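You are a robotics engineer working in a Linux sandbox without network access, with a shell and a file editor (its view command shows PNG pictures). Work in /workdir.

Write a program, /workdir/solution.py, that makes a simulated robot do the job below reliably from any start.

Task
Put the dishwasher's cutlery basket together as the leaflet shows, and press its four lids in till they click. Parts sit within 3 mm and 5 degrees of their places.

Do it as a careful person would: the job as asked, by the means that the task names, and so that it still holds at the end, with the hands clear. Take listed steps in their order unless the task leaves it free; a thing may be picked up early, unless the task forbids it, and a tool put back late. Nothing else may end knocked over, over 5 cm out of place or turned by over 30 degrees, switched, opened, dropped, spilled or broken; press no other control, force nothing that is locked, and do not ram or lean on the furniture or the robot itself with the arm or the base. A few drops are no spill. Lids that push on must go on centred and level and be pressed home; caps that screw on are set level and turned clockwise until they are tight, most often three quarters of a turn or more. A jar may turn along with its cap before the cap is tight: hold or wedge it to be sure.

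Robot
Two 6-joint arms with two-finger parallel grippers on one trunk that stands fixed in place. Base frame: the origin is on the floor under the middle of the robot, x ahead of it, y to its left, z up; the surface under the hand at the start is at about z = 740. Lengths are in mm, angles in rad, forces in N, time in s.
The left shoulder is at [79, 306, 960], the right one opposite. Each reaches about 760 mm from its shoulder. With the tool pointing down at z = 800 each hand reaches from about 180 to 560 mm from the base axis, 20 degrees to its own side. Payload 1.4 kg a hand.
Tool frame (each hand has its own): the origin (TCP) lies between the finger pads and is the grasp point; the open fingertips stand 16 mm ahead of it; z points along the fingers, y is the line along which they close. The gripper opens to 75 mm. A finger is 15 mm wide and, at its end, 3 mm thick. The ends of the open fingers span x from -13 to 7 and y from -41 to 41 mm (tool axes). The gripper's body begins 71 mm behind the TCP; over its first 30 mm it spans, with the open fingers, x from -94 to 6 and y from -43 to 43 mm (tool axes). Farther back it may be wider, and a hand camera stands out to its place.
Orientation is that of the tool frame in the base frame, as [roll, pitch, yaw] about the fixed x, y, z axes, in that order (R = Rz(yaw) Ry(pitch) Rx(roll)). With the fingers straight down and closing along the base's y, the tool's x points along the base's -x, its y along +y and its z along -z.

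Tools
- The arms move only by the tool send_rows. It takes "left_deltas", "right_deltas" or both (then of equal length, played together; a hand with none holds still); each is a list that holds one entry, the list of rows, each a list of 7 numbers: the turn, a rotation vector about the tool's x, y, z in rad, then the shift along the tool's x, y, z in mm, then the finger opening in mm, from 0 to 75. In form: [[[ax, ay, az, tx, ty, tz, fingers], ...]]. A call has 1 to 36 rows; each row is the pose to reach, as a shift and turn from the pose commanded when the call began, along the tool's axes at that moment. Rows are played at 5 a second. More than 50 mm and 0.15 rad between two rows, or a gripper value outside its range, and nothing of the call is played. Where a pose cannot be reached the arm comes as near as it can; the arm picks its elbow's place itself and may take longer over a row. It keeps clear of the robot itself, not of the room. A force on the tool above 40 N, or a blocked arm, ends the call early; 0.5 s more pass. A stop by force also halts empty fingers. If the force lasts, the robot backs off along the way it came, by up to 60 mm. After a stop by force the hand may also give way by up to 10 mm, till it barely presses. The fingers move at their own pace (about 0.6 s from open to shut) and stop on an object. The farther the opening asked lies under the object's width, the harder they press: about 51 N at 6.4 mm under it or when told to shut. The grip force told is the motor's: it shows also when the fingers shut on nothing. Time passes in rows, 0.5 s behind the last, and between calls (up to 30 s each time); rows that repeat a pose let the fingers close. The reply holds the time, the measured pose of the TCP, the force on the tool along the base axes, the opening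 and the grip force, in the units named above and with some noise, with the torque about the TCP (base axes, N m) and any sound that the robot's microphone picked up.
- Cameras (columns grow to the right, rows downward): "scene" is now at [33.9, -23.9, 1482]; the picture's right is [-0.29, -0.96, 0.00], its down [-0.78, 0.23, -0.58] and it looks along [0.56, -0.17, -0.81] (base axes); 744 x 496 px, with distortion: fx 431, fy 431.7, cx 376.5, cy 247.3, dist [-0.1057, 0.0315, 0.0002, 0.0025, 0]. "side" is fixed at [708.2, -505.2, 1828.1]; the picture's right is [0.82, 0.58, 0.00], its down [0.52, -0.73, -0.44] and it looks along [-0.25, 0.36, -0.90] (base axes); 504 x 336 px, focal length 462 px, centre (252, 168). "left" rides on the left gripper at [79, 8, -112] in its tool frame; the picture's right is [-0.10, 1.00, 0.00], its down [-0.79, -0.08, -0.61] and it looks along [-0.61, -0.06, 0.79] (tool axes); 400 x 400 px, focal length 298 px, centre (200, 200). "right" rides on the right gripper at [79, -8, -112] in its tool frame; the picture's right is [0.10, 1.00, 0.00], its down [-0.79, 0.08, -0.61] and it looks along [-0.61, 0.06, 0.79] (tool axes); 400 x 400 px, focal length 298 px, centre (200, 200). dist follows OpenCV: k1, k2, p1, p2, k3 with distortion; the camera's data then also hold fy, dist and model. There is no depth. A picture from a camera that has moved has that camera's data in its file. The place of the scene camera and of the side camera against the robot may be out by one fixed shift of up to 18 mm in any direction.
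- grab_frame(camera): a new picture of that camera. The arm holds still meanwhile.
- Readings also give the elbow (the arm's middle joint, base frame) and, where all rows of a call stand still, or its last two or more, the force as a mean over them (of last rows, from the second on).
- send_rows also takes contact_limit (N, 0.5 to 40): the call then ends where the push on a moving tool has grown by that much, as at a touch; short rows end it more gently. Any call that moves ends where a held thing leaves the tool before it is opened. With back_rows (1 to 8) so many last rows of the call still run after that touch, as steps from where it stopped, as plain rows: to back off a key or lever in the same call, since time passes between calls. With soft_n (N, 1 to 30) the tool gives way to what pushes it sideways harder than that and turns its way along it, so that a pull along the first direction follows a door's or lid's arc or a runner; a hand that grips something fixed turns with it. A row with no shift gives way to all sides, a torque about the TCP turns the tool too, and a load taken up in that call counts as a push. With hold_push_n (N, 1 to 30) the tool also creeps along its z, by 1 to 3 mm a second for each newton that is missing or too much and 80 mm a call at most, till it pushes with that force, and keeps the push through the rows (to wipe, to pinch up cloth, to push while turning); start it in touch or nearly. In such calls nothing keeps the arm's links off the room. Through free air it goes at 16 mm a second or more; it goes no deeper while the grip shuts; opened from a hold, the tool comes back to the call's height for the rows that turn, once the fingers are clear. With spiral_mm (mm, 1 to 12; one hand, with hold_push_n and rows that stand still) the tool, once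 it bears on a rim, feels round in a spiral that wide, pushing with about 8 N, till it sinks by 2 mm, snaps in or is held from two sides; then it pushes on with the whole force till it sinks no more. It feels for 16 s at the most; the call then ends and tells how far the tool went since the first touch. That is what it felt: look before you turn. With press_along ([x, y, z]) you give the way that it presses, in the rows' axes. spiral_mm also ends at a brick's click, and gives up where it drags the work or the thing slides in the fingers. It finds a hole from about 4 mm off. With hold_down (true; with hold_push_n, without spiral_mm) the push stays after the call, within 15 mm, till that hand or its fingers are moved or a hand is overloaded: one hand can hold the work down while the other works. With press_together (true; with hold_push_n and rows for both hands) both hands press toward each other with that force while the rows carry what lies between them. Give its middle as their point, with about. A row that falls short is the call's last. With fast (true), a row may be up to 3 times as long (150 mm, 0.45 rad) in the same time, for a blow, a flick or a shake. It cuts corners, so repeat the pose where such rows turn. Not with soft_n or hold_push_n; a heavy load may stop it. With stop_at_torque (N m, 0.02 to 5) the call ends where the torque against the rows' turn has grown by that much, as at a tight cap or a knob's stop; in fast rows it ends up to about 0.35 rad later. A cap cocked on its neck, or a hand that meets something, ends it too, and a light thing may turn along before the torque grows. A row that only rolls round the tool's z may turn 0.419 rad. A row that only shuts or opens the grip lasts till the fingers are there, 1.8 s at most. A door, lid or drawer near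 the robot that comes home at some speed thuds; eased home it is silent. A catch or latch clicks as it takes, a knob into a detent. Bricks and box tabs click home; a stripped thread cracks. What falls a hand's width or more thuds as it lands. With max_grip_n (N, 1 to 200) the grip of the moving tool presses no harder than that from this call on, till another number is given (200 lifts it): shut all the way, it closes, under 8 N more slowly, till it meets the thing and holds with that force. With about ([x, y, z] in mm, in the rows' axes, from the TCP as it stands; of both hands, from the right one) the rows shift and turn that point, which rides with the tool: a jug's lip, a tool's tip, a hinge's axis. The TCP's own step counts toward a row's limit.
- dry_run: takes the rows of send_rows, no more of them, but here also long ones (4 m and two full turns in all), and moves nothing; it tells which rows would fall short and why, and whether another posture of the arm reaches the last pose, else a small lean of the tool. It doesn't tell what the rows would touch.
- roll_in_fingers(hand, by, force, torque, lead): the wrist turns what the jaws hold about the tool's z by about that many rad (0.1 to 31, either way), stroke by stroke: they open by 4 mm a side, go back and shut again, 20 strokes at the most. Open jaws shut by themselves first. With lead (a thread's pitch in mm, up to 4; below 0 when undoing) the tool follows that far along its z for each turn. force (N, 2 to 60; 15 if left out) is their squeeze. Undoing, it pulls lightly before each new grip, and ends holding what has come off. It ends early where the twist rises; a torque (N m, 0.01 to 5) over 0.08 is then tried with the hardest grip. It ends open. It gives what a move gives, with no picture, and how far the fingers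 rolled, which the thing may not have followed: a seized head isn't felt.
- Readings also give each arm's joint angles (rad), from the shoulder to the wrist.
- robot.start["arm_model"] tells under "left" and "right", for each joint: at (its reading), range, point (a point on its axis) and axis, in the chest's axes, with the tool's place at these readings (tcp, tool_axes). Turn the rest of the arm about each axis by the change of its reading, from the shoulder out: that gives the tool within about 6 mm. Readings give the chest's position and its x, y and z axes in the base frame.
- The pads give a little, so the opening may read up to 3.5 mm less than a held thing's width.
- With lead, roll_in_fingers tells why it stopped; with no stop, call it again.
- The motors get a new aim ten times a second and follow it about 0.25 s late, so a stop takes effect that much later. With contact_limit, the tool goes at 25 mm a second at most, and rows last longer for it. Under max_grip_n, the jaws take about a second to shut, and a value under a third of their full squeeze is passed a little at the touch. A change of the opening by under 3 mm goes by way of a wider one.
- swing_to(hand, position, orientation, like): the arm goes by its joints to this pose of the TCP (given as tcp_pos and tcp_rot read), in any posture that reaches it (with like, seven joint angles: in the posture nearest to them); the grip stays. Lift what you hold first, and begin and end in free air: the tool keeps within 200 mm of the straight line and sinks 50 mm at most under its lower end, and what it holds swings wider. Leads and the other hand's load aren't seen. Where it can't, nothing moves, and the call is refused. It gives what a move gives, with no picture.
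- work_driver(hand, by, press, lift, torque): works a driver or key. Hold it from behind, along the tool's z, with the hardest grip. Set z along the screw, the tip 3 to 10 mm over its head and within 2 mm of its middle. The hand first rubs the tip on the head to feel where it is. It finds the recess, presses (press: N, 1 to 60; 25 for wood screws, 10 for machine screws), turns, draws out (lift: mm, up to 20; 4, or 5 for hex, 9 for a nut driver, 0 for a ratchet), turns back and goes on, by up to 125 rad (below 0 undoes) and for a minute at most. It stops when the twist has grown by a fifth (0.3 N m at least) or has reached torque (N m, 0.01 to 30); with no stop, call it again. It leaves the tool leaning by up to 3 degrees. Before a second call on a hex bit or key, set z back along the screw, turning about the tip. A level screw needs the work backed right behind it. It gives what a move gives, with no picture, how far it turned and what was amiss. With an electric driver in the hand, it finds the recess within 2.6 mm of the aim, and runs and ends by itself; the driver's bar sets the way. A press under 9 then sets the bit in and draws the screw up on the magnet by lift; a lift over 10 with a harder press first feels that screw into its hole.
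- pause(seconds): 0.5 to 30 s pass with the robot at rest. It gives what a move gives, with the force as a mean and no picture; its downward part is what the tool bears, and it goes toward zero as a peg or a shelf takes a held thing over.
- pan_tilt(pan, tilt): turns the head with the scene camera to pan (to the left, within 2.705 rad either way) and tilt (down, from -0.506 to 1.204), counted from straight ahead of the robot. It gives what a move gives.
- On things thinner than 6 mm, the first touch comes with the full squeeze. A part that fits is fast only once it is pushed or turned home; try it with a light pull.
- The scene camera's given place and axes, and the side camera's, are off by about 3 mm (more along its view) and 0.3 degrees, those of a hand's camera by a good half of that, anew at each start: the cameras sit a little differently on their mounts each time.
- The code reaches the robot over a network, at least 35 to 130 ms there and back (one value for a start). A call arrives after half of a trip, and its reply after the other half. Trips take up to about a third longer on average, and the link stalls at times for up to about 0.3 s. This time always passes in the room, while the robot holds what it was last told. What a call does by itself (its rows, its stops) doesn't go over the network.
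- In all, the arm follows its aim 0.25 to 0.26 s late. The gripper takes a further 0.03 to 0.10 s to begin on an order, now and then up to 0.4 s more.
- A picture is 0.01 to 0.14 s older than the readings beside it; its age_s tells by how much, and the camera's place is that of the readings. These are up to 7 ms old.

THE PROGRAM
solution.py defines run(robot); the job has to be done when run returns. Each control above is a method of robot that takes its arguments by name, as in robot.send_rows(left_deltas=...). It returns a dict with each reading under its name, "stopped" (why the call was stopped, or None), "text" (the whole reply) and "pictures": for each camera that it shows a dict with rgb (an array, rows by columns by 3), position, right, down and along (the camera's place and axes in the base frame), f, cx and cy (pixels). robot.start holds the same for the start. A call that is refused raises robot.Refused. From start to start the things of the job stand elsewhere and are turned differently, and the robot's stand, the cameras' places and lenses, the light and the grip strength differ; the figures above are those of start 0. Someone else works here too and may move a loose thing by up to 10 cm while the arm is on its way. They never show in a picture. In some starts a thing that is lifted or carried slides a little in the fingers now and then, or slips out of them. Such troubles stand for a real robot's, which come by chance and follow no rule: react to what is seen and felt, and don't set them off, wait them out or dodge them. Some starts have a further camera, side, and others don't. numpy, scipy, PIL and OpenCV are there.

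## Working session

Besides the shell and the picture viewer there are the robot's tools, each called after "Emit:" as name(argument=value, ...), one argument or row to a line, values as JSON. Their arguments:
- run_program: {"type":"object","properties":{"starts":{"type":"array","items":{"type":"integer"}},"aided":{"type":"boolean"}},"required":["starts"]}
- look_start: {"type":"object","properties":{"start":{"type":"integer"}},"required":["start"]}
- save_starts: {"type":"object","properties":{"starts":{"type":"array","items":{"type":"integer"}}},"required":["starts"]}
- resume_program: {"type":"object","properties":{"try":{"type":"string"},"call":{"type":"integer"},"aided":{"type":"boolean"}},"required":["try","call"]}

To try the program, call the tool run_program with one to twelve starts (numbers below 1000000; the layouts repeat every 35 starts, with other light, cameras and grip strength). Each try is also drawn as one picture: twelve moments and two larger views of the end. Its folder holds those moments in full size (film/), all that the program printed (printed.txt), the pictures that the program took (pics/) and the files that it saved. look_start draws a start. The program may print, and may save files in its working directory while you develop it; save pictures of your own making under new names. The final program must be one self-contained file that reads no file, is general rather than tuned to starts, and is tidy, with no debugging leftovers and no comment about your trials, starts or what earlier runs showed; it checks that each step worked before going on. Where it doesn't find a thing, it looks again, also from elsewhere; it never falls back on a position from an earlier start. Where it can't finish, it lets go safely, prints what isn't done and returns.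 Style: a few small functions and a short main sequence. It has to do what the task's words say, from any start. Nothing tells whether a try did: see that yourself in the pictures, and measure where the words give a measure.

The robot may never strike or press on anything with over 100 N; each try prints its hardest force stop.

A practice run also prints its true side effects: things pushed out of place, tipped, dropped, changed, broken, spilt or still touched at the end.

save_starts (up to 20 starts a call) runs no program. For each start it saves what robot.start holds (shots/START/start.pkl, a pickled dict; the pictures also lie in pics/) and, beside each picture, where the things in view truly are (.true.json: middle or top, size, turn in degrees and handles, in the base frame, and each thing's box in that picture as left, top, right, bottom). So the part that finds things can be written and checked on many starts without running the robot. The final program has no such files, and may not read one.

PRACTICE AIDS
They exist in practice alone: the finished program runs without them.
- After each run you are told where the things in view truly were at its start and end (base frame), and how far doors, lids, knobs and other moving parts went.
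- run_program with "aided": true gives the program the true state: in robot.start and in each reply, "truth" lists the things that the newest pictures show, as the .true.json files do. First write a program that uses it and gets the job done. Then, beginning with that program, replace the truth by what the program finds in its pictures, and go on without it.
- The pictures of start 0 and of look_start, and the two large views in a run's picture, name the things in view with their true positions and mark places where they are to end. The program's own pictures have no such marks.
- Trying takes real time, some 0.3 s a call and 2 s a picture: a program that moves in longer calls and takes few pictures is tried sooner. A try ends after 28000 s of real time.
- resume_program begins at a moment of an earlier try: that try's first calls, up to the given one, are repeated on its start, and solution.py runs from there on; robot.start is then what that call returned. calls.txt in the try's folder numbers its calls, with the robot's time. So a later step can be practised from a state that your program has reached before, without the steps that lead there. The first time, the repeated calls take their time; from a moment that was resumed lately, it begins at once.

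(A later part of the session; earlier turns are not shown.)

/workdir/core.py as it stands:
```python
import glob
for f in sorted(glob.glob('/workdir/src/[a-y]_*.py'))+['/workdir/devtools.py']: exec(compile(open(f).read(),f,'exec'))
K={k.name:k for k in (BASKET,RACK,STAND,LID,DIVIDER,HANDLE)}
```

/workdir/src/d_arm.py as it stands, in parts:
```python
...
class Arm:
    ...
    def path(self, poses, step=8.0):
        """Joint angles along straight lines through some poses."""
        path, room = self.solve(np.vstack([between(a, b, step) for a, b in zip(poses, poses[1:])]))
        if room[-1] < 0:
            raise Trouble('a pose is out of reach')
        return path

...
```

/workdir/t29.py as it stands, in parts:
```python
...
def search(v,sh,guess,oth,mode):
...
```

```bash
cd /workdir && sed -n 1,235p src/g_job.py
```

```text
# ---------------------------------------------------------------- planning

RIM = 95.0
FLATWISE = np.vstack([pinch(0, 5, 11.5, 90, range(-20, 6, 5)), pinch(0, -5, 11.5, 90, range(10, 36, 5))])
LOOSE_LID = np.vstack([FLATWISE, pinch(0, 0, 11.5, 0, range(-20, 31, 5))])
Part = collections.namedtuple('Part', 'kind thing seat pose')  # a loose lid, or a plate in a seat of a thing, at a pose on that thing


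def cornered(kind, seat, inward, z, tilt=1):
    """A part's pose over its seat, tilted so that a corner on the camera's side leads; that corner is z above the rim."""
    side, raised = (np.array([-np.sign(inv(seat)[0, 3]), -1, 0]), (5, 7)) if kind is LID else (np.array([-1, 0, 0]), (11, 0))
    corner, slope = side * kind.half, tilt * side[:2] * raised / (2 * kind.half[:2])
    return seat @ shift(*corner - side * inward + (0, 0, RIM - seat[2, 3] + z)) @ twist([-slope[1], slope[0], 0, 0, 0, 0]) @ shift(*-corner)


def hover(kind, seat, z=None):
    """Where a part waits over its seat; a lid keeps wide of the handle's bar."""
    if kind is LID:
        return shift(y=10 * np.sign(seat[1, 3])) @ cornered(kind, seat, 0, z or 44)
    return cornered(kind, seat, 0, z or 40)


def stations(kind, seat):
    """The poses of a part on its way into a seat that try the arm's reach the most."""
    return np.array([seat, cornered(kind, seat, 0, 0, 0), hover(kind, seat)])


def lifted(poses):
    return poses[..., None, :, :] @ shift(z=np.array([0, 50]))


def room(arm, ways, grips):
    """For each way (a row of a part's poses) and each grip, the least room that is left in the joints."""
    return arm.solve(ways[..., None, :, :] @ grips)[1].min(-2)


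def crosswise(kind, grip):
    return kind is LID and abs(grip[1, 1]) > .7


def width_at(kind, grip):
    return 24.0 if crosswise(kind, grip) else kind.width


def opening_for(kind, grip):
    return width_at(kind, grip) + 18


def graspable(cell, arm, part, grip, but=()):
    """Whether the open hand can come down on a part, seeing it past the robot's own body, in a way that has not failed before."""
    place, opening = part.thing.pose() @ part.pose, opening_for(part.kind, grip)
    tools = shift(z=np.array([0, 20, 45])) @ place @ grip
    if any(mm < 6 and degrees < 3 for mm, degrees in (apart(tools[0], tool) for tool in cell.failed)):
        return False
    if hidden(BODY.boxes, (tools[1] @ arm.mount)[:3, 3], apply(place, shape_of(part.kind).skin)).mean() > .3:
        return False
    return cell.leeway(arm, tools, opening, [part.thing, *but]) > 7 and (part.kind is LID or cell.leeway(arm, tools, opening) > 3)


def lying(lid, place):
    """A lid as it would lie at some place."""
    return Part(LID, lid, None, inv(lid.pose()) @ place)


def lid_holds(lid):
    """Parts and grips for a lid that is only to be laid elsewhere: as it lies, or so that the shutting fingers twist it into line."""
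    return [([lying(lid, way) for way in both_ways(lid.pose() @ turn('z', np.array(angles) * DEG))], grips)
            for angles, grips in (([0], LOOSE_LID), ([-30, 30], FLATWISE))]


def hemmed_in(cell):
    """A function that tells which lids the basket would keep the hands from, at some place and with some margin."""
    tall = [thing for thing in cell.things if thing.kind is not LID]

    def hands(lid):
        return [apply(lid.pose() @ part.pose @ grip, hand(opening_for(LID, grip)))
                for parts, grips in lid_holds(lid) for part in parts for arm in cell.arms
                for grip in grips[room(arm, lifted(lid.pose() @ part.pose), grips) > .05] if graspable(cell, arm, part, grip, tall)]
    options = [(lid, points) for lid in cell.all(LID) if (points := hands(lid))]
    return lambda place, margin: {lid for lid, points in options if all(gap(apply(inv(place), one), cell.basket.shape.solids) < margin for one in points)}


def supply(cell, kind):
    """The parts of a kind that are still to be put in, each both ways round."""
    lying = [(thing, None, np.eye(4)) for thing in cell.all(kind)]
    standing = [(t, i, t.kind.seats[i][1]) for t in cell.things if t.kind is not BASKET for i in t.filled if t.kind.seats[i][0] is kind]
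    return [Part(kind, thing, seat, way) for thing, seat, pose in lying + standing for way in both_ways(pose)]


def empty_seats(cell, kind):
    return [index for index, (k, _) in enumerate(BASKET.seats) if k is kind and index not in cell.basket.filled]


def plans(cell, parts, grips, ways, merit=0):
    """Carries of one of the parts along one of the ways, the easiest first: arm, part, grip, the way's index."""
    sources = np.array([part.thing.pose() @ part.pose for part in parts])
    rooms = np.array([np.minimum(room(arm, lifted(sources), grips)[:, None], room(arm, ways, grips)) for arm in cell.arms])
    merit = np.minimum(rooms, .3) + (merit - apart(sources[:, None], ways[:, 0])[0] / 3000)[..., None]
    merit += .05 * cell.whim(2, len(parts), 1, len(grips))
    can_take = functools.cache(lambda arm, part, grip: graspable(cell, cell.arms[arm], parts[part], grips[grip]))
    enough = rooms > max(.05 - .01 * cell.setbacks, .02)
    for arm, part, way, grip in np.argwhere(enough)[np.argsort(-merit[enough])]:
        if can_take(arm, part, grip) and cell.leeway(cell.arms[arm], ways[way, 0] @ grips[grip], 14.0, cell.all(LID)) > 4:
            yield cell.arms[arm], parts[part], grips[grip], way


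def seat_ways(cell, index):
    kind, seat = BASKET.seats[index]
    return cell.basket.pose() @ np.array([stations(kind, way) for way in both_ways(seat)])


def seating_plan(cell, parts, index):
    """The easiest way to bring one of some like parts to a seat: arm, part, grip, way; or None."""
    return next(plans(cell, parts, parts[0].kind.grips, seat_ways(cell, index)), None)


def hardest_first(cell, parts):
    """The empty seats for some like parts, those first to which the fewest of them can be brought."""
    def choices(index):
        return sum(seating_plan(cell, parts[i:i + 2], index) is not None for i in range(0, len(parts), 2))
    return sorted(empty_seats(cell, parts[0].kind), key=lambda index: (choices(index), seat_ease(cell, cell.basket.pose(), index)))


def seat_for(cell, arm):
    """A seat that can be reached with a part as it is held, if possible the one that it was taken for: index, pose; or None."""
    kind, grip = arm.load.kind, arm.load.grip
    for index in sorted(empty_seats(cell, kind), key=lambda index: index != arm.load.bound_for):
        ways = seat_ways(cell, index)
        rooms = room(arm, ways, grip[None])[:, 0] - 9 * (cell.clearance(apply(ways[:, 0] @ grip, hand(14.0)), cell.all(LID)) < 2)
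        if rooms.max() > .01 and not crosswise(kind, grip):
            return index, both_ways(BASKET.seats[index][1])[np.argmax(rooms)]


def seat_room(arm, places, index, grips):
    """For poses of the basket, the room in the joints with the best of some grips at one seat."""
    kind, seat = BASKET.seats[index]
    solids = shape_of(BASKET, frozenset(range(8 * (kind is LID))) - {index}).solids
    return np.max([room(arm, places[..., None, :, :] @ stations(kind, way), grips[gap(apply(way @ grips, hand(14.0)), solids) > 4]).max(-1, initial=-1)
                   for way in both_ways(seat)], 0)


def holds(cell, arm, kind):
    """The grips with which an arm can take every plate of a kind; a lid can be laid ready for any grip."""
    if kind is LID:
        return LID.grips
    rooms = room(arm, lifted(np.array([part.thing.pose() @ part.pose for part in supply(cell, kind)])), kind.grips)
    return kind.grips[np.maximum(rooms[::2], rooms[1::2]).min(0) > .06]


def seat_ease(cell, places, index):
    return np.max([seat_room(arm, places, index, holds(cell, arm, BASKET.seats[index][0])) for arm in cell.arms], 0)


def ease(cell, places):
    """For poses of the basket, the room in the joints at the hardest of its empty seats."""
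    return np.min([seat_ease(cell, places, index) for index in range(len(BASKET.seats)) if index not in cell.basket.filled], 0)


def grid(area, step, degrees):
    x, y, yaw = np.meshgrid(*(np.arange(*span, step) for span in area.T), np.arange(0, 180, degrees) * DEG)
    return (shift(x, y, TABLE) @ turn('z', yaw)).reshape(-1, 4, 4)


def footprint(kind, places):
    return apply(places, shape_of(kind).skin[shape_of(kind).skin[:, 2] == 0])


def inside(area, kind, places):
    corners = apply(places, kind.half * [(1, 1, 0), (1, -1, 0), (-1, 1, 0), (-1, -1, 0)])[..., :2]
    return ((corners > area[0]) & (corners < area[1])).all((-1, -2))


def spacing(kind, places, other, poses):
    """For each of the places of one kind, the gap between its outline and those of another kind at some poses."""
    block = np.array([[-other.half, other.half]])
    return np.min([gap(apply(inv(pose), footprint(kind, places)), block) for pose in poses], 0)


# ---------------------------------------------------------------- picking and placing

def grasp(cell, arm, part, grip):
    """Shuts the fingers on a part; gives the grip that came about."""
    thing, width = part.thing, width_at(part.kind, grip)
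    LOG('plan', arm.name, part.kind.name, part.seat, fmt(thing.pose() @ part.pose @ grip), 'room', arm.solve(thing.pose() @ part.pose @ grip)[1].round(2))  #DBG

    def goal(z):
        return shift(z=z) @ thing.pose() @ part.pose @ grip
    cell.failed.append(goal(0))
    cell.park(cell.other(arm))
    arm.opening = opening_for(part.kind, grip)
    cell.approach(arm, thing, goal(45))
    arm.settle(goal(22))
    cell.confirm(arm, thing)
    arm.line(goal(0), step=5)
    if apart(arm.pose(), goal(0))[0] > 5:
        cell.lose(thing)
    arm.settle(goal(0), 1.2, 5)
    miss = untwist(inv(goal(0)) @ arm.pose())
    arm.fingers(0.0)
    arm.clicked = False
    LOG('grasp', thing.kind.name, 'miss', miss * ([57] * 3 + [1] * 3), 'after', untwist(inv(goal(0)) @ arm.pose()) * ([57] * 3 + [1] * 3), 'width', arm.width)  #DBG
    if not width - 2 < arm.width < width + 4:
        cell.lose(thing)
    cell.failed.pop()
    return grip @ twist(miss * (0, 1, 0, 1, 0, 1))


def take(cell, arm, part, grip, bound_for):
    arm.load = Load(arm, part, grasp(cell, arm, part, grip), bound_for)
    if part.seat is None:
        cell.things.remove(part.thing)
    else:
        part.thing.filled -= {part.seat}
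    arm.rise(150)


def release(arm):
    arm.load = None
    arm.fingers(arm.width + 8)
    arm.rise(45)


def free_spots(cell, lid, way):
    """Places for a lid, each both ways round, that are off the way that the basket is to go; and the room about them."""
    spots = grid(cell.area, 10, 30)
    spots = spots[inside(cell.area + [[0, -10], [0, 10]], LID, spots)]
    free = np.min([spacing(LID, spots, BASKET, way[-1:]) - 12] + [spacing(LID, spots, t.kind, [t.pose()]) for t in cell.things if t is not lid], 0)
    spots, free = spots[free > 8], free[free > 8]
    off_way = spacing(LID, spots, BASKET, way[::-2]) > 10
    return both_ways(spots[off_way]), np.repeat(np.minimum(free[off_way], 40), 2)


def lay_down(cell, arm, spot):
```

```bash
cd /workdir && sed -n 236,460p src/g_job.py; cat devtools.py exp4.py
```

```text
    lid = arm.load.part.thing
    cell.failed.append(spot @ arm.load.grip)
    cell.travel(arm, spot @ shift(z=50) @ arm.load.grip)
    gauge(cell, arm)
    arm.settle(spot @ shift(z=10) @ arm.load.grip, 2)
    for push in (0, 1.5):
        advance(arm, spot @ shift(z=-2), push=push)
        if arm.load.pose()[2, 3] < TABLE + 5:
            break
    else:
        raise Trouble('the lid does not come down on the table')
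    LOG('aside', fmt(spot), fmt(arm.load.pose()))  #DBG
    cell.failed.pop()
    lid.put(spot, resting(2, 3))
    cell.things.append(lid)
    release(arm)
    cell.confirm(arm, lid)


def set_aside(cell, lid, way, seats, ready):
    """Lays a lid handy for some seats, or quite ready for the first, off the way (poses) that the basket is to go; tells whether it could."""
    spots, free = free_spots(cell, lid, way)
    if not len(spots):
        return False
    direct, by_relay = -1, -1
    for arm in cell.arms:
        at_seat = np.array([max(seat_room(arm, way[-1], i, grip[None]) for i in seats) for grip in LID.grips])
        direct = np.maximum(direct, np.minimum(room(arm, lifted(spots), LID.grips), at_seat).max(1))
        by_relay = np.maximum(by_relay, np.minimum(room(arm, lifted(spots), LOOSE_LID[::2]).max(1), at_seat.max()))
    direct, by_relay = (np.repeat(np.clip(rooms.reshape(-1, 2).max(1), 0, .2), 2) for rooms in (direct, by_relay))
    keep = direct > .02 if ready else apart(spots, lid.pose())[0] > 10 + 20 * cell.setbacks
    spots, merit = spots[keep], (2 * direct + by_relay + free / 100)[keep]
    seatable = functools.cache(lambda i: seating_plan(cell, [lying(lid, spot) for spot in spots[2 * i:2 * i + 2]], seats[0]))
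    for arm, part, grip, index in itertools.chain(*(plans(cell, *hold, lifted(spots), merit) for hold in lid_holds(lid))):
        if (not ready or seatable(index // 2)) and graspable(cell, arm, lying(lid, spots[index]), grip):
            take(cell, arm, part, grip, None)
            lay_down(cell, arm, spots[index])
            return True
    return False


def put_back(cell, arm):
    """Lays a held lid on a free spot, or stands a held plate where it came from."""
    kind, thing, seat, pose = arm.load.part
    if kind is LID:
        spots, free = free_spots(cell, thing, cell.basket.pose()[None])
        rooms = np.minimum(room(arm, lifted(spots), arm.load.grip[None])[:, 0], .2)
        for index in np.argsort(-rooms - free / 400):
            if rooms[index] > .02 and graspable(cell, arm, lying(thing, spots[index] @ shift(z=4)), arm.load.grip):
                return lay_down(cell, arm, spots[index])
        raise Trouble('there is no free spot for a lid')
    cell.descend(arm, thing.pose() @ pose @ shift(z=110) @ arm.load.grip)
    gauge(cell, arm)
    if not any(feed(cell, arm, thing, pose @ shift(y=aside)) for aside in ASIDES):
        raise Trouble(f'the {kind.name} does not go back into its slot')
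    thing.filled |= {seat}
    release(arm)


def drag_grip(cell, way, lids):
    """The easiest arm and grip with which to draw the basket along a way, once some lids are gone; or None."""
    basket, opening = cell.basket, opening_for(BASKET, None)
    grips = (both_ways(np.eye(4))[:, None] @ BASKET.grips).reshape(-1, 4, 4)
    options = [(spare, arm, grip) for arm in cell.arms for spare, grip in zip(room(arm, lifted(way), grips).min(0), grips) if spare > .05]
    for _, arm, grip in sorted(options, key=lambda option: -option[0]):
        if graspable(cell, arm, Part(BASKET, basket, None, np.eye(4)), grip) and cell.leeway(arm, way @ grip, opening, [basket] + lids) > 10:
            return arm, grip


def drag_plan(cell):
    """Where the basket's seats or a lid are hard to reach: its best way to a better place, the lids in the way, arm, grip; or None."""
    start, best, hemmed = cell.basket.pose(), (np.inf, None), hemmed_in(cell)
    present, stuck = ease(cell, start[None])[0], hemmed(start, 8)
    if present > (.055 if cell.basket.filled else .12) and not stuck:
        return None
    least = .08 if stuck else max(present + .05, .08)
    places = grid(np.array([(370, -160), (540, 120)]), 15, 15)
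    places = both_ways(places[inside(cell.area, BASKET, places)])
    places = places[apart(start, places)[1] <= 90]
    rooms = ease(cell, places)
    costs = sum(apart(start, places)) - 400 * np.minimum(rooms, .2) + 20 * cell.whim(len(places))
    for cost, place in sorted(zip(costs[rooms > least], places[rooms > least]), key=lambda pair: pair[0]):
        if cost > best[0]:
            break
        way = np.vstack([start[None], between(start, place, 15)])
        free = min(spacing(t.kind, t.pose(), BASKET, way[len(way) // 3:]) - 12 - 6 * (t.kind is STAND) for t in cell.all(RACK) + cell.all(STAND))
        lids = [lid for lid in cell.all(LID) if spacing(LID, lid.pose(), BASKET, way) < 10 or spacing(LID, lid.pose(), BASKET, way[-1:]) < 22]
        lids += list(hemmed(place, 15) - set(lids)) if free > 8 else []
        cost += 70 * len(lids) + 3 * max(30 - free, 0)
        if free > 8 and cost < best[0] and stuck.isdisjoint(lids) and (hold := drag_grip(cell, way, lids)) and all(len(free_spots(cell, lid, way)[0]) for lid in lids):
            best = cost, (way, lids, *hold)
    return best[1]


def draw_basket(cell, way, lids, arm, grip):
    """Clears the basket's way of lids and draws it along by its wall."""
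    basket = cell.basket
    LOG('drag', arm.name, fmt(basket.pose()), '->', fmt(way[-1]), 'lids', len(lids), 'ease', ease(cell, way[-1:]))  #DBG
    if not all(set_aside(cell, lid, way, empty_seats(cell, LID), False) for lid in lids):
        raise Trouble('a lid cannot be cleared out of the way')
    grip = grasp(cell, arm, Part(BASKET, basket, None, np.eye(4)), grip)
    arm.line(*(shift(z=2) @ way @ grip), way[-1] @ grip, step=10, push=0)
    arm.line(way[-1] @ grip, push=0)
    basket.put(upright(arm.pose() @ inv(grip)), resting(3, 5))
    release(arm)
    cell.confirm(arm, basket)


# ---------------------------------------------------------------- putting a part in

ASIDES = (0, 0, 1, -1, 0, 2, -2)  # mm by which one try after the other is aimed to the side


def advance(arm, *goals, step=4, push=0):
    """Moves the held part through some poses; gives by how much its highest corner stayed above the last."""
    corners = arm.load.kind.half * [(1, 1, 0), (1, -1, 0), (-1, 1, 0), (-1, -1, 0)]
    arm.line(*(goal @ arm.load.grip for goal in goals), step=step, push=push)
    short = (apply(arm.load.pose(), corners) - apply(goals[-1], corners))[:, 2].max()
    LOG('   advance', 'push', round(push, 1), 'short', short.round(1), 'err', untwist(inv(goals[-1]) @ arm.load.pose()) * ([57] * 3 + [1] * 3), 'z', (arm.load.pose()[2, 3] - TABLE).round(1))  #DBG
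    return short


def coax(arm, *goals):
    """Moves the held part through some poses, with a light push if need be; tells whether it got there."""
    return advance(arm, *goals) < 2 or any(advance(arm, goals[-1], push=push) < 2 for push in (.7, 1.4))


def feed(cell, arm, stand, seat):
    """Lets a plate into a stand's slot, one end first; tells whether it went in."""
    def at(z, tilt=1):
        return stand.pose() @ cornered(arm.load.kind, seat, 0, z - RIM, tilt)
    arm.settle(at(27) @ arm.load.grip, 1.5)
    cell.belief.loosen(stand.row, resting(1, 2))
    cell.confirm(arm, stand)
    arm.settle(at(25) @ arm.load.grip)
    return coax(arm, at(15)) and coax(arm, at(9)) and coax(arm, at(6, 0))


def enter(cell, arm, seat, aside):
    """Brings one corner of the part in first, lays it against the wall and lets the rest down."""
    kind, basket = arm.load.kind, cell.basket
    inset = np.array([2.5, 1.5, 0])

    def at(inward, z, tilt=1):
        return basket.pose() @ cornered(kind, seat, inward, z, tilt) @ shift(y=aside)
    if kind is LID:
        arm.line(basket.pose() @ hover(kind, seat, 8) @ arm.load.grip)
    arm.settle(at(inset, 5) @ arm.load.grip, 1.5)
    cell.confirm(arm, basket)
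    arm.settle(at(inset, 3) @ arm.load.grip)
    cell.belief.loosen(basket.row, resting(1, 2))
    return coax(arm, at(inset, -4)) and coax(arm, at(-1.5, -4), at(-1.2, -4.5, 0))


def lower(cell, arm, seat):
    """Lets a plate down in short steps. Where it catches, it is eased back, aimed anew and tried a little to one side."""
    def height():
        return (inv(cell.basket.pose() @ seat) @ arm.load.pose())[2, 3]
    for aside in (0, 0, 1.2, -1.2, 2.2, -2.2):
        cell.belief.loosen(cell.basket.row, resting(1, 2))
        cell.confirm(arm, cell.basket)
        place, push = cell.basket.pose() @ seat @ shift(y=aside), 0
        advance(arm, place @ shift(z=height()))
        while push < 3 and (start := height()) > 1.5:
            short = advance(arm, place @ shift(z=max(start - (6 if start > 76 or push > 1 else 10), -1.5)), step=5, push=push)
            push = np.clip(push + .3 * short, 0, 2.9) if start - height() > 2 else push + 1.4
        if height() < 6:
            return True
        advance(arm, place @ shift(z=height() + 5))
    return False


def click(cell, arm, seat):
    """Presses a lid straight down, harder each time, till it clicks."""
    place = cell.basket.pose() @ seat
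    for push in (0, 5, 10, 15, 20, 25):
        if not arm.clicked:
            advance(arm, place, push=push)
    advance(arm, place, push=1)
    return arm.clicked


def gauge(cell, arm, view=None):
    """Measures how a part lies in the fingers now: a lid by the hand's own camera, a plate broadside by the other hand's."""
    load, helper = arm.load, cell.other(arm)
    if load.kind is LID:
        cell.belief.loosen(load.row, doubt([.1, 4, .1], [2.5, .1, 3]))
        cell.see(view or arm.look(), load, 4)
    else:
        cell.belief.loosen(load.row, doubt([.1, 7, .1], [5, .1, 9]))
        for distance in (280, 350):
            if view := cell.glance(helper, apply(load.pose(), (0, 0, 10)), distance, load.pose()[:3, 1]):
                study(cell, [view], BENCH)
                if cell.see(view, load, 9, load.slid(0, .5, 1, 1.5, 2, 2.5)):
                    break
        cell.park(helper)
    LOG('gauge', cell.belief.x[load.row] * ([57] * 3 + [1] * 3), 'width', arm.width)  #DBG


def withdraw(arm, basket, seat):
    kind, place = arm.load.kind, basket.pose() @ seat
    clear = place @ shift(z=max((inv(place) @ arm.load.pose())[2, 3], RIM + 8 - seat[2, 3]))
    arm.line(*(pose @ arm.load.grip for pose in (clear, basket.pose() @ hover(kind, seat, 8), basket.pose() @ hover(kind, seat))), push=0)
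    arm.belief.loosen(basket.row, resting(2, 5))


def insert(cell, arm, index, seat):
    """One try at putting the held part into a seat of the basket."""
    load, basket, home = arm.load, cell.basket, False
    gauge(cell, arm, cell.approach(arm, basket, basket.pose() @ hover(load.kind, seat) @ load.grip))
    load.tries += 1
    try:
        home = enter(cell, arm, seat, ASIDES[load.tries - 1]) and (click if load.kind is LID else lower)(cell, arm, seat)
    finally:
        if not home and arm.width > EMPTY:
            LOG('RETRY')  #DBG
            withdraw(arm, basket, seat)
    if home:
        basket.filled, cell.setbacks = basket.filled | {index}, 0
        LOG('===== done', load.kind.name, index)  #DBG
        release(arm)
        cell.belief.loosen(basket.row, resting(1, 3))
        cell.confirm(arm, basket)


# appended to development builds only
import pickle,time,traceback
np.set_printoptions(precision=2,suppress=True,linewidth=200)
_T0=time.time();_LOG=[None];_N=[0];_ROBOT=[None];_NC=[0]
def LOG(*a):
    if _LOG[0] is None: _LOG[0]=open('log.txt','w')
    print(f'[{time.time()-_T0:4.0f} c{_NC[0]}]',*a,file=_LOG[0],flush=True)
def fmt(T): return f"{T[:3,3].round(1)} {Rotation.from_matrix(T[:3,:3]).as_euler('xyz',degrees=True).round(1)}"
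def draw(v,items,k=2,gain=.7,mask=False,others=()):
    im=cv2.resize((255*(v.rgb/255.)**gain).astype(np.uint8),None,fx=k,fy=k,interpolation=cv2.INTER_CUBIC)
    if mask:
        m=cv2.resize(v.free,None,fx=k,fy=k,interpolation=cv2.INTER_NEAREST); im[...,0][m==0]=np.minimum(im[...,0][m==0].astype(int)+50,255)
    for i,(sh,T) in enumerate(items):
        uv=((v.project(apply(T,sh.points[v.visible(sh,T,items[:i]+items[i+1:]+list(others))]))+.5)*k).astype(int)
        for dx,dy in itertools.product(range(1+int(k>3)*2),repeat=2): im[np.clip(uv[:,1]+dy-(k>3),0,im.shape[0]-1),np.clip(uv[:,0]+dx-(k>3),0,im.shape[1]-1)]=[(0,255,0),(255,0,0),(255,255,0),(0,255,255),(255,0,255)][i%5]
    return im[:int(305*k)]
def save(f,im): cv2.imwrite(f,im[...,::-1])
def true_pose(t): return shift(*t['centre'][:2],t['foot_top_z'][0])@turn('z',t['yaw']*DEG)
def SHOW(cell,arm,view,thing,found,model):
    _N[0]+=1
    g=model(cell.belief.x)
    LOG(f'  see#{_N[0]}',arm.name,type(thing).__name__,thing.kind.name,'s',round(float(found.score),1),'q',round(float(found.quality),2),'innov',untwist(inv(g)@found.pose)*([57]*3+[1]*3))
    bodies=cell.things+[a.load for a in cell.arms if a.load]
    pickle.dump(dict(rgb=view.rgb,mount=view.mount,focal=view.focal,centre=view.centre,width=arm.width,tool=view.tool(),guess=g,pose=found.pose,kind=thing.kind.name,filled=getattr(thing,'filled',frozenset()),
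        others=[(t.kind.name,getattr(t,'filled',frozenset()),inv(view.tool())@t.pose()) for t in bodies if t is not thing]),open(f's{_N[0]:03d}.pkl','wb'))
class Spy:
    def __init__(s,r): s.r=r;s.start=r.start;s.Refused=r.Refused;s.truth=r.start.get('truth')
    def __getattr__(s,n):
        def f(**k):
            _NC[0]+=1
            r=getattr(s.r,n)(**k)
            if r.get('truth'): s.truth=r['truth']
            ex=[l for l in r['text'].split('\n') if l.strip() and (not l.startswith(('time','left','right','chest','head')) or 'out of reach' in l)]
            if n!='grab_frame' and (ex or r['stopped']): LOG('  !!',r['stopped'],ex)
            return r
        return f
def JOINTS(*a):
    with open('joints.pkl','ab') as f: pickle.dump(a,f)
_run=run
def run(robot):
    try: _run(Spy(robot))
    except Exception as e:
        LOG(traceback.format_exc());print('CRASH',repr(e))
    print(round(time.time()-_T0),'s')
```

```bash
cd /workdir && d=runs/039_start1051; cat $d/printed.txt | head -30; head -c 5000 $d/calls.txt; echo; find $d -maxdepth 1 | head -20
```

```text
trouble: the divider slipped out of the right hand
trouble: the divider does not go back into its slot
trouble: the divider does not go back into its slot
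not put in: divider, divider, divider, handle, lid, lid, lid, lid
1 2.8 s send_rows
2 6.0 s send_rows
3 6.0 s grab_frame
4 8.1 s send_rows
5 8.1 s grab_frame
6 10.8 s send_rows
7 10.8 s grab_frame
8 13.0 s send_rows
9 13.1 s grab_frame
10 17.9 s send_rows
11 21.1 s send_rows
12 21.2 s grab_frame
13 23.2 s send_rows
14 23.3 s grab_frame
15 25.9 s send_rows
16 25.9 s grab_frame
17 28.1 s send_rows
18 28.2 s grab_frame
19 57.3 s send_rows
20 57.4 s grab_frame
21 60.0 s send_rows
22 60.1 s grab_frame
23 62.2 s send_rows
24 63.1 s send_rows
25 64.5 s send_rows
26 68.9 s send_rows
27 69.9 s send_rows
28 71.3 s send_rows
29 72.9 s send_rows
30 73.0 s grab_frame
31 77.9 s send_rows
32 78.0 s grab_frame
33 79.9 s send_rows
34 80.8 s send_rows
35 81.8 s send_rows
36 81.9 s grab_frame
37 83.8 s send_rows
38 84.8 s send_rows
39 86.2 s send_rows
40 89.6 s send_rows
41 94.9 s send_rows
42 101.9 s send_rows
43 102.0 s grab_frame
44 103.7 s send_rows
45 104.7 s send_rows
46 105.7 s send_rows
47 105.8 s grab_frame
48 107.6 s send_rows
49 108.6 s send_rows
50 110.0 s send_rows
51 113.4 s send_rows
52 120.4 s send_rows
53 120.5 s grab_frame
54 125.8 s send_rows
55 125.9 s grab_frame
56 131.5 s send_rows
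57 133.3 s send_rows
58 134.3 s send_rows
59 134.4 s grab_frame
60 135.6 s send_rows
61 136.6 s send_rows
62 137.6 s send_rows
63 138.7 s send_rows
64 141.1 s send_rows
65 141.2 s grab_frame
66 142.5 s send_rows
67 143.7 s send_rows
68 144.8 s send_rows
69 146.0 s send_rows
70 147.4 s send_rows
71 148.8 s send_rows
72 150.2 s send_rows
73 151.4 s send_rows
74 152.6 s send_rows
75 152.7 s grab_frame
76 153.9 s send_rows
77 155.3 s send_rows
78 156.5 s send_rows
79 157.7 s send_rows
80 157.8 s grab_frame
81 159.0 s send_rows
82 160.4 s send_rows
83 161.8 s send_rows
84 163.0 s send_rows
85 164.2 s send_rows
86 164.2 s grab_frame
87 165.5 s send_rows
88 166.9 s send_rows
89 168.1 s send_rows
90 169.3 s send_rows
91 169.4 s grab_frame
92 170.7 s send_rows
93 172.0 s send_rows
94 173.2 s send_rows
95 174.4 s send_rows
96 175.6 s send_rows
97 175.7 s grab_frame
98 176.9 s send_rows
99 178.3 s send_rows
100 179.5 s send_rows
101 180.7 s send_rows
102 184.5 s send_rows
103 187.1 s send_rows
104 187.1 s grab_frame
105 192.1 s send_rows
106 192.2 s grab_frame
107 197.8 s send_rows
108 199.6 s send_rows
109 199.7 s grab_frame
110 200.9 s send_rows
111 202.1 s send_rows
112 204.3 s send_rows
113 204.4 s grab_frame
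114 205.6 s send_rows
115 206.8 s send_rows
116 208.0 s send_rows
117 209.4 s send_rows
118 210.8 s send_rows
119 212.1 s send_rows
120 213.3 s send_rows
121 214.5 s send_rows
122 215.7 s send_rows
123 215.8 s grab_frame
124 217.0 s send_rows
125 218.4 s send_rows
126 219.6 s send_rows
127 220.8 s send_rows
128 222.0 s send_rows
129 222.0 s grab_frame
130 223.3 s send_rows
131 224.7 s send_rows
132 225.9 s send_rows
133 227.1 s send_rows
134 227.2 s grab_frame
135 228.4 s send_rows
136 229.8 s send_rows
137 231.0 s send_rows
138 232.2 s send_rows
139 233.4 s send_rows
140 233.5 s grab_frame
141 234.7 s send_rows
142 236.1 s send_rows
143 237.3 s send_rows
144 238.6 s send_rows
145 238.7 s grab_frame
146 240.0 s send_rows
147 241.4 s send_rows
148 242.5 s send_rows
149 243.7 s send_rows
150 247.5 s send_rows
151 250.3 s send_rows
152 250.4 s grab_frame
153 255.6 s send_rows
154 255.7 s grab_frame
155 261.1 s send_rows
156 262.9 s send_rows
157 263.1 s grab_frame
158 264.3 s send_rows
159 265.4 s send_rows
160 267.6 s send_rows
161 267.7 s grab_frame
162 269.0 s send_rows
163 270.2 s send_rows
164 271.4 s send_rows
165 272.8 s send_rows
166 274.2 s send_rows
167 275.6 s send_rows
168 276.9 s send_rows
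169 278.1 s send_rows
170 279.3 s send_rows
171 279.4 s grab_frame
172 280.7 s send_rows
173 282.1 s send_rows
174 283.3 s send_rows
175 284.4 s send_rows
176 284.5 s grab_frame
177 285.8 s send_rows
178 287.2 s send_rows
179 288.4 s send_rows
180 289.6 s send_rows
181 289.7 s grab_frame
182 291.0 s send_rows
183 292.3 s send_rows
184 293.7 s send_rows
185 294.9 s send_rows
186 296.1 s send_rows
187 296.2 s grab_frame
188 297.4 s send_rows
189 298.8 s send_rows
190 300.0 s send_rows
191 301.2 s send_rows
192 302.4 s send_rows
193 302.5 s grab_frame
194 303.7 s send_rows
195 305.1 s send_rows
196 306.3 s send_rows
197 307.5 s send_rows
198 311.3 s send_rows
199 314.1 s send_rows
200 314.1 s grab_frame
201 319.3 s send_rows
202 319.4 s grab_frame
203 324.9 s send_rows
204 326.7 s send_rows
205 326.8 s grab_frame
206 327.9 s send_rows
207 328.9 s send_rows
208 329.9 s send_rows
209 331.1 s send_rows
210 333.3 s send_rows
211 333.4 s grab_frame
212 334.6 s send_rows
213 335.8 s send_rows
214 337.0 s send_rows
215 338.4 s send_rows
216 339.8 s send_rows
217 341.2 s send_rows
218 342.6 s send_rows
219 343.8 s send_rows
220 344.9 s send_rows
221 345.1 s grab_frame
222 346.4 s send_rows
223 348.0 s send_rows
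224 349.2 s send_rows
225 350.4 s send_rows
226 351.6 s send_rows
227 351.6 s grab_frame
228 353.0 s send_rows
229 354.4 s send_rows
230 355.6 s send_rows
231 356.8 s send_rows
232 356.9 s grab_frame
2
runs/039_start1051
runs/039_start1051/film
runs/039_start1051/calls.txt
runs/039_start1051/solution.py
runs/039_start1051/printed.txt
runs/039_start1051/pics
runs/039_start1051/film.png
```

View /workdir/runs/039_start1051/film.png

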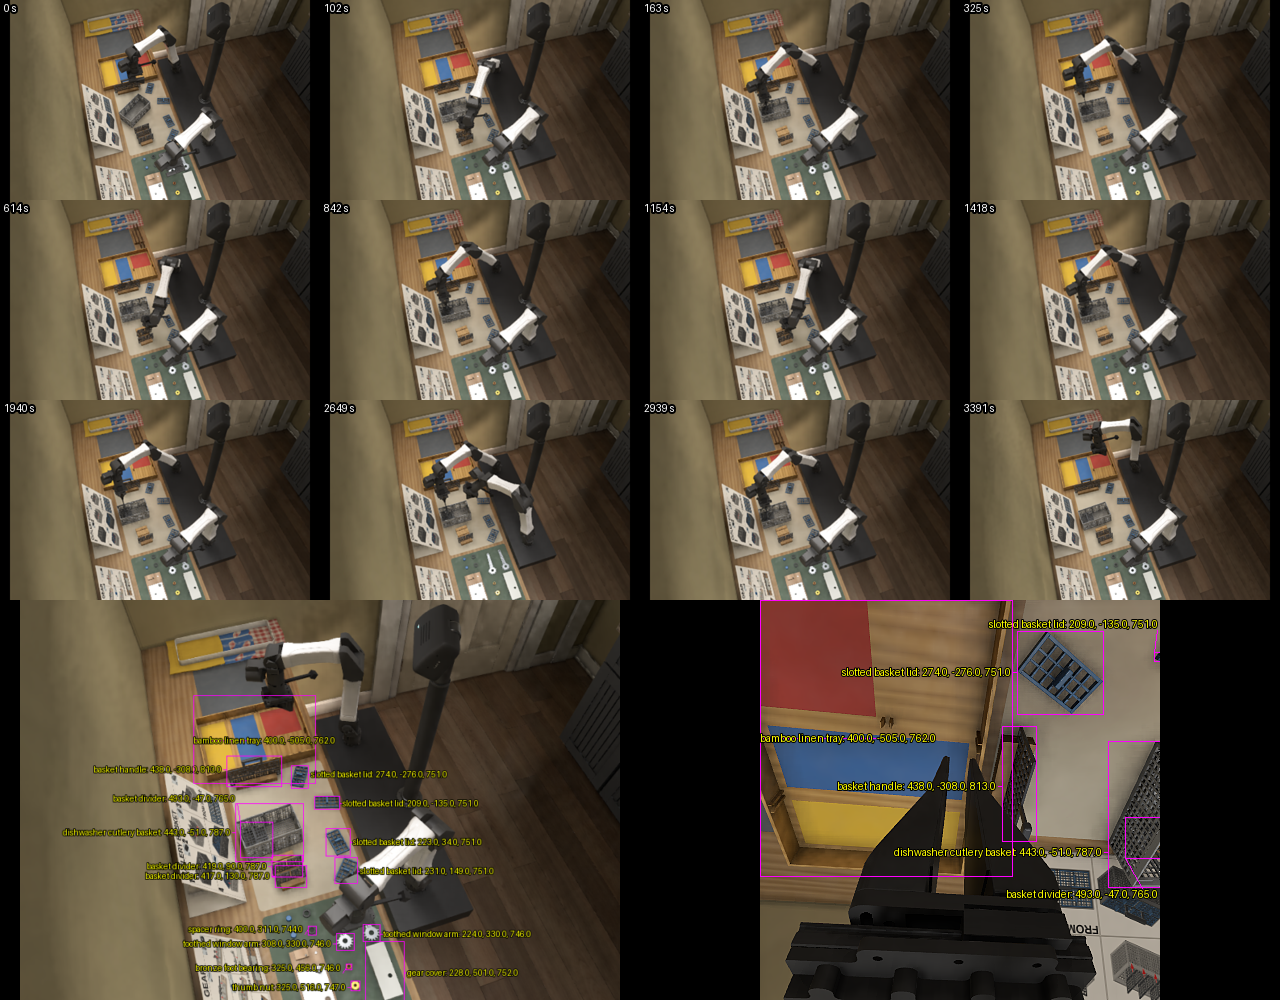

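```bash
cd /workdir && ls runs/039_start1051/pics | head -80 | tr '\n' ' '; cat sv.py ev.sh tl.sh st.py
```

```text
000_left.json 000_left.png 000_right.json 000_right.png 000_scene.json 000_scene.png 000_side.json 000_side.png 004_left.json 004_left.png 006_left.json 006_left.png 008_left.json 008_left.png 011_left.json 011_left.png 015_right.json 015_right.png 017_right.json 017_right.png 019_right.json 019_right.png 022_right.json 022_right.png 025_right.json 025_right.png 027_right.json 027_right.png 037_right.json 037_right.png 040_right.json 040_right.png 044_right.json 044_right.png 055_right.json 055_right.png 059_right.json 059_right.png 068_right.json 068_right.png 070_left.json 070_left.png 075_right.json 075_right.png 082_right.json 082_right.png 093_right.json 093_right.png 099_right.json 099_right.png 1001_left.json 1001_left.png 1004_right.json 1004_right.png 1008_right.json 1008_right.png 1018_right.json 1018_right.png 1024_right.json 1024_right.png 1030_right.json 1030_right.png 1036_right.json 1036_right.png 1042_right.json 1042_right.png 1050_right.json 1050_right.png 1052_left.json 1052_left.png 1055_right.json 1055_right.png 1060_right.json 1060_right.png 106_right.json 106_right.png 1070_right.json 1070_right.png 1075_right.json 1075_right.png # sv.py run n1 n2 ... [k=..] overlay of saved fits
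from core import *
import sys,types
def load(run,n):
    d=pickle.load(open(f'/workdir/runs/{run}/s{int(n):03d}.pkl','rb'))
    v=View(dict(rgb=d['rgb'],f=d['focal'],cx=d['centre'][0]+.5,cy=d['centre'][1]+.5),types.SimpleNamespace(q=0,mount=d['mount'],width=d['width']))
    return d,v,shape_of(K[d['kind']],d['filled']),[(shape_of(K[n],f),T) for n,f,T in d['others']]
if __name__=='__main__':
    run=sys.argv[1];ims=[]
    for n in sys.argv[2:]:
        raw=n.endswith('r');d,v,sh,oth=load(run,n.rstrip('r'))
        im=draw(v,[] if raw else [(sh,d['pose'])],k=1.6,others=oth);im=np.ascontiguousarray(im);cv2.putText(im,n,(5,15),0,.5,(255,0,0));ims.append(im)
    while len(ims)%2: ims.append(ims[0]*0)
    save('v/sv.png',np.vstack([np.hstack(ims[i:i+2]) for i in range(0,len(ims),2)]))
#!/bin/bash
# ev.sh run : notable events
grep "TROUBLE\|=====\|aside\|drag\|RETRY\|!! [^N]\|out of reach\|thud\|Traceback\|Error" runs/$1/log.txt | sed 's/^\[ *[0-9]* c/c/' | tr -s ' ' | sed 's/\[ /[/g; s/ \]/]/g; s/===== done //; s/ 740.\] \[-\?0. -\?0./;/g; s/hand out of reach, approached as far as the arm can//; s/TROUBLE the/T/' | cut -c1-${2:-90} | tr '\n' '|'; echo
#!/bin/bash
# tl.sh run from to : compact log between call numbers
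awk -v a=$2 -v b=$3 '{if(match($0,/c[0-9]+\]/)){c=substr($0,RSTART+1,RLENGTH-2)+0} if(c>=a&&c<=b)print}' runs/$1/log.txt | sed 's/^\[ *[0-9]* c/c/' | tr -s ' ' | sed 's/\[ /[/g; s/ \]/]/g; s/Thing //; s/innov //; s/advance push/p/' | awk '{k=$1 $3 $4 $5 $7; if($2~/^see/ && k==last) next; last=k; print}' | cut -c1-${4:-130}
import glob,re,sys,collections
C=collections.defaultdict(list)
for r in sys.argv[1:]:
  for p in sorted(glob.glob(f'runs/{r}_*/log.txt')):
    if p.endswith('037_start1032/log.txt'): continue
    fails=[];adv=[]
    for l in open(p):
        if 'gauge' in l: adv=[]
        if 'advance' in l: adv.append(l)
        if 'RETRY' in l:
            z=float(adv[-1].split()[-1]) if adv else -1;n=sum(' push 0 ' in a for a in adv)
            fails.append(f'{n}@{z:.0f}')
        if '=====' in l:
            k=l.split()[-2]+(l.split()[-1] if 'lid' not in l else '');C[k].append((len(fails),p[5:-8].replace('_start',':'),fails,len(adv)));fails=[]
for k,v in sorted(C.items()):
    print(k,len(v),dict(sorted(collections.Counter(x[0] for x in v).items())),'advances max',max(x[3] for x in v),[f'{x[1]} {" ".join(x[2])}' for x in v if x[0]])
```

```bash
cd /workdir && python3 -c "
import cv2,glob,numpy as np,re
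fs=sorted([f for f in glob.glob('runs/039_start1051/pics/*.png') if 'scene' not in f and 'side' not in f],key=lambda f:int(re.search(r'/(\d+)_',f).group(1)))
fs=[f for f in fs if 55<=int(re.search(r'/(\d+)_',f).group(1))<=140][:12]
ims=[]
for f in fs:
    im=cv2.imread(f);im=(255*(im/255.)**.7).astype(np.uint8)[:330];cv2.putText(im,f.split('/')[-1],(5,15),0,.5,(0,0,255));ims.append(im)
cv2.imwrite('v/a.png',np.vstack([np.hstack(ims[i:i+4]) for i in range(0,12,4)]))
"
```

```text
Traceback (most recent call last):
  File "<string>", line 8, in <module>
    cv2.imwrite('v/a.png',np.vstack([np.hstack(ims[i:i+4]) for i in range(0,12,4)]))
                                     ~~~~~~~~~^^^^^^^^^^^^
ValueError: need at least one array to concatenate
```

View /workdir/v/a.png

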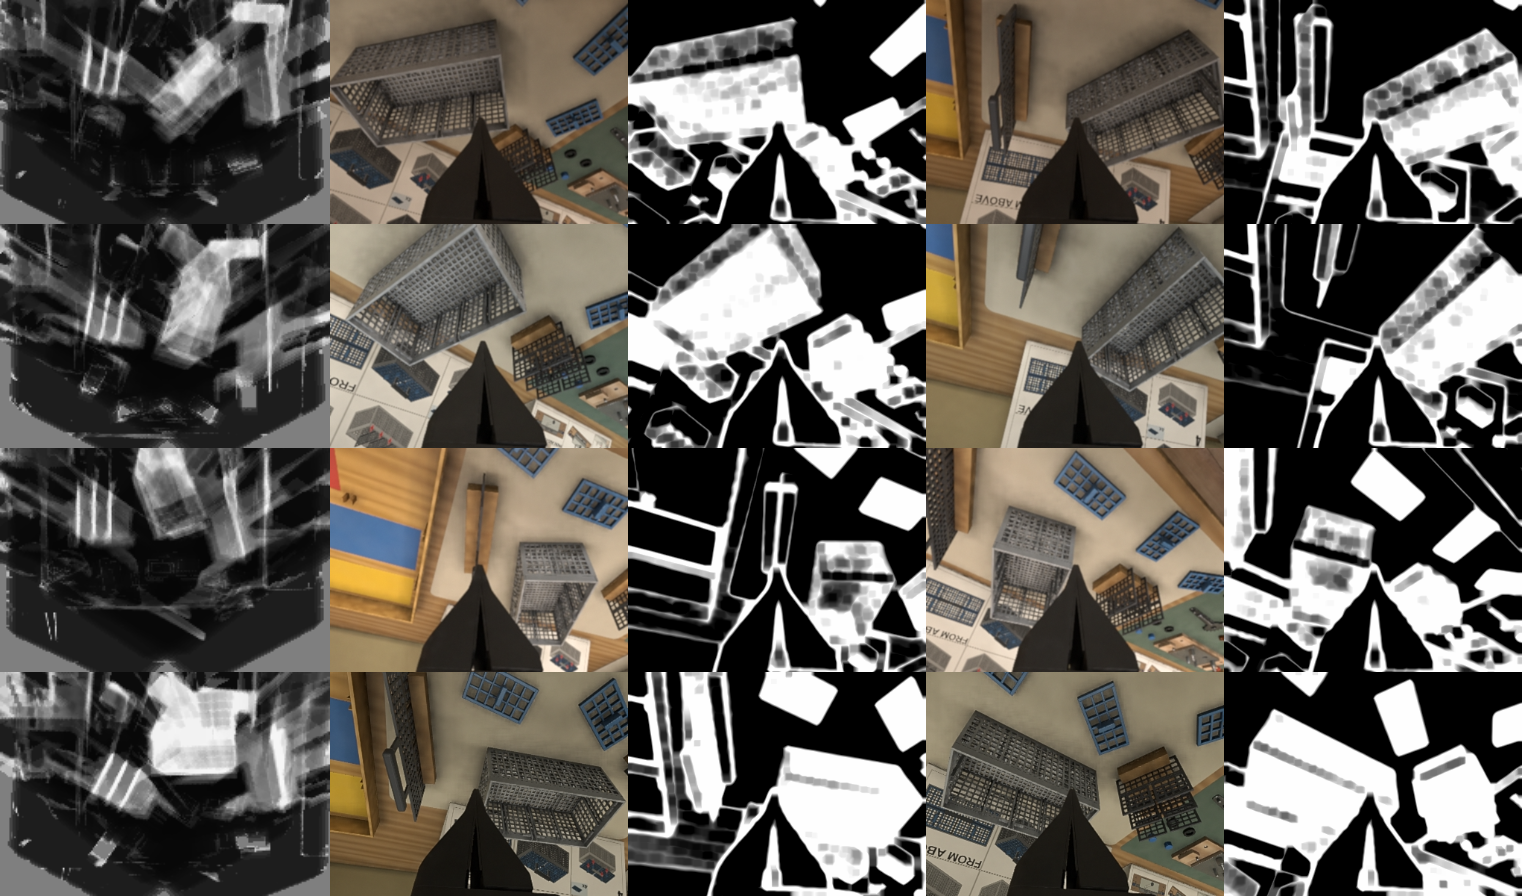

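```bash
cd /workdir && cat > mp.py <<'E'
# mp.py run a b [max]: montage of a try's hand pictures numbered a..b
import cv2,glob,numpy as np,sys,os
num=lambda f:int(os.path.basename(f).split('_')[0])
fs=sorted([f for f in glob.glob(f'runs/{sys.argv[1]}/pics/*.png') if 'scene' not in f and 'side' not in f],key=num)
fs=[f for f in fs if int(sys.argv[2])<=num(f)<=int(sys.argv[3])][:int(sys.argv[4]) if sys.argv[4:] else 12]
ims=[]
for f in fs:
    im=cv2.imread(f);im=np.ascontiguousarray((255*(im/255.)**.7).astype(np.uint8)[:310]);cv2.putText(im,os.path.basename(f),(5,15),0,.5,(0,0,255));ims.append(im)
while len(ims)%4: ims.append(ims[0]*0)
cv2.imwrite('v/a.png',np.vstack([np.hstack(ims[i:i+4]) for i in range(0,len(ims),4)]))
E
python3 mp.py 039_start1051 55 150
```

```text
(no output)
```

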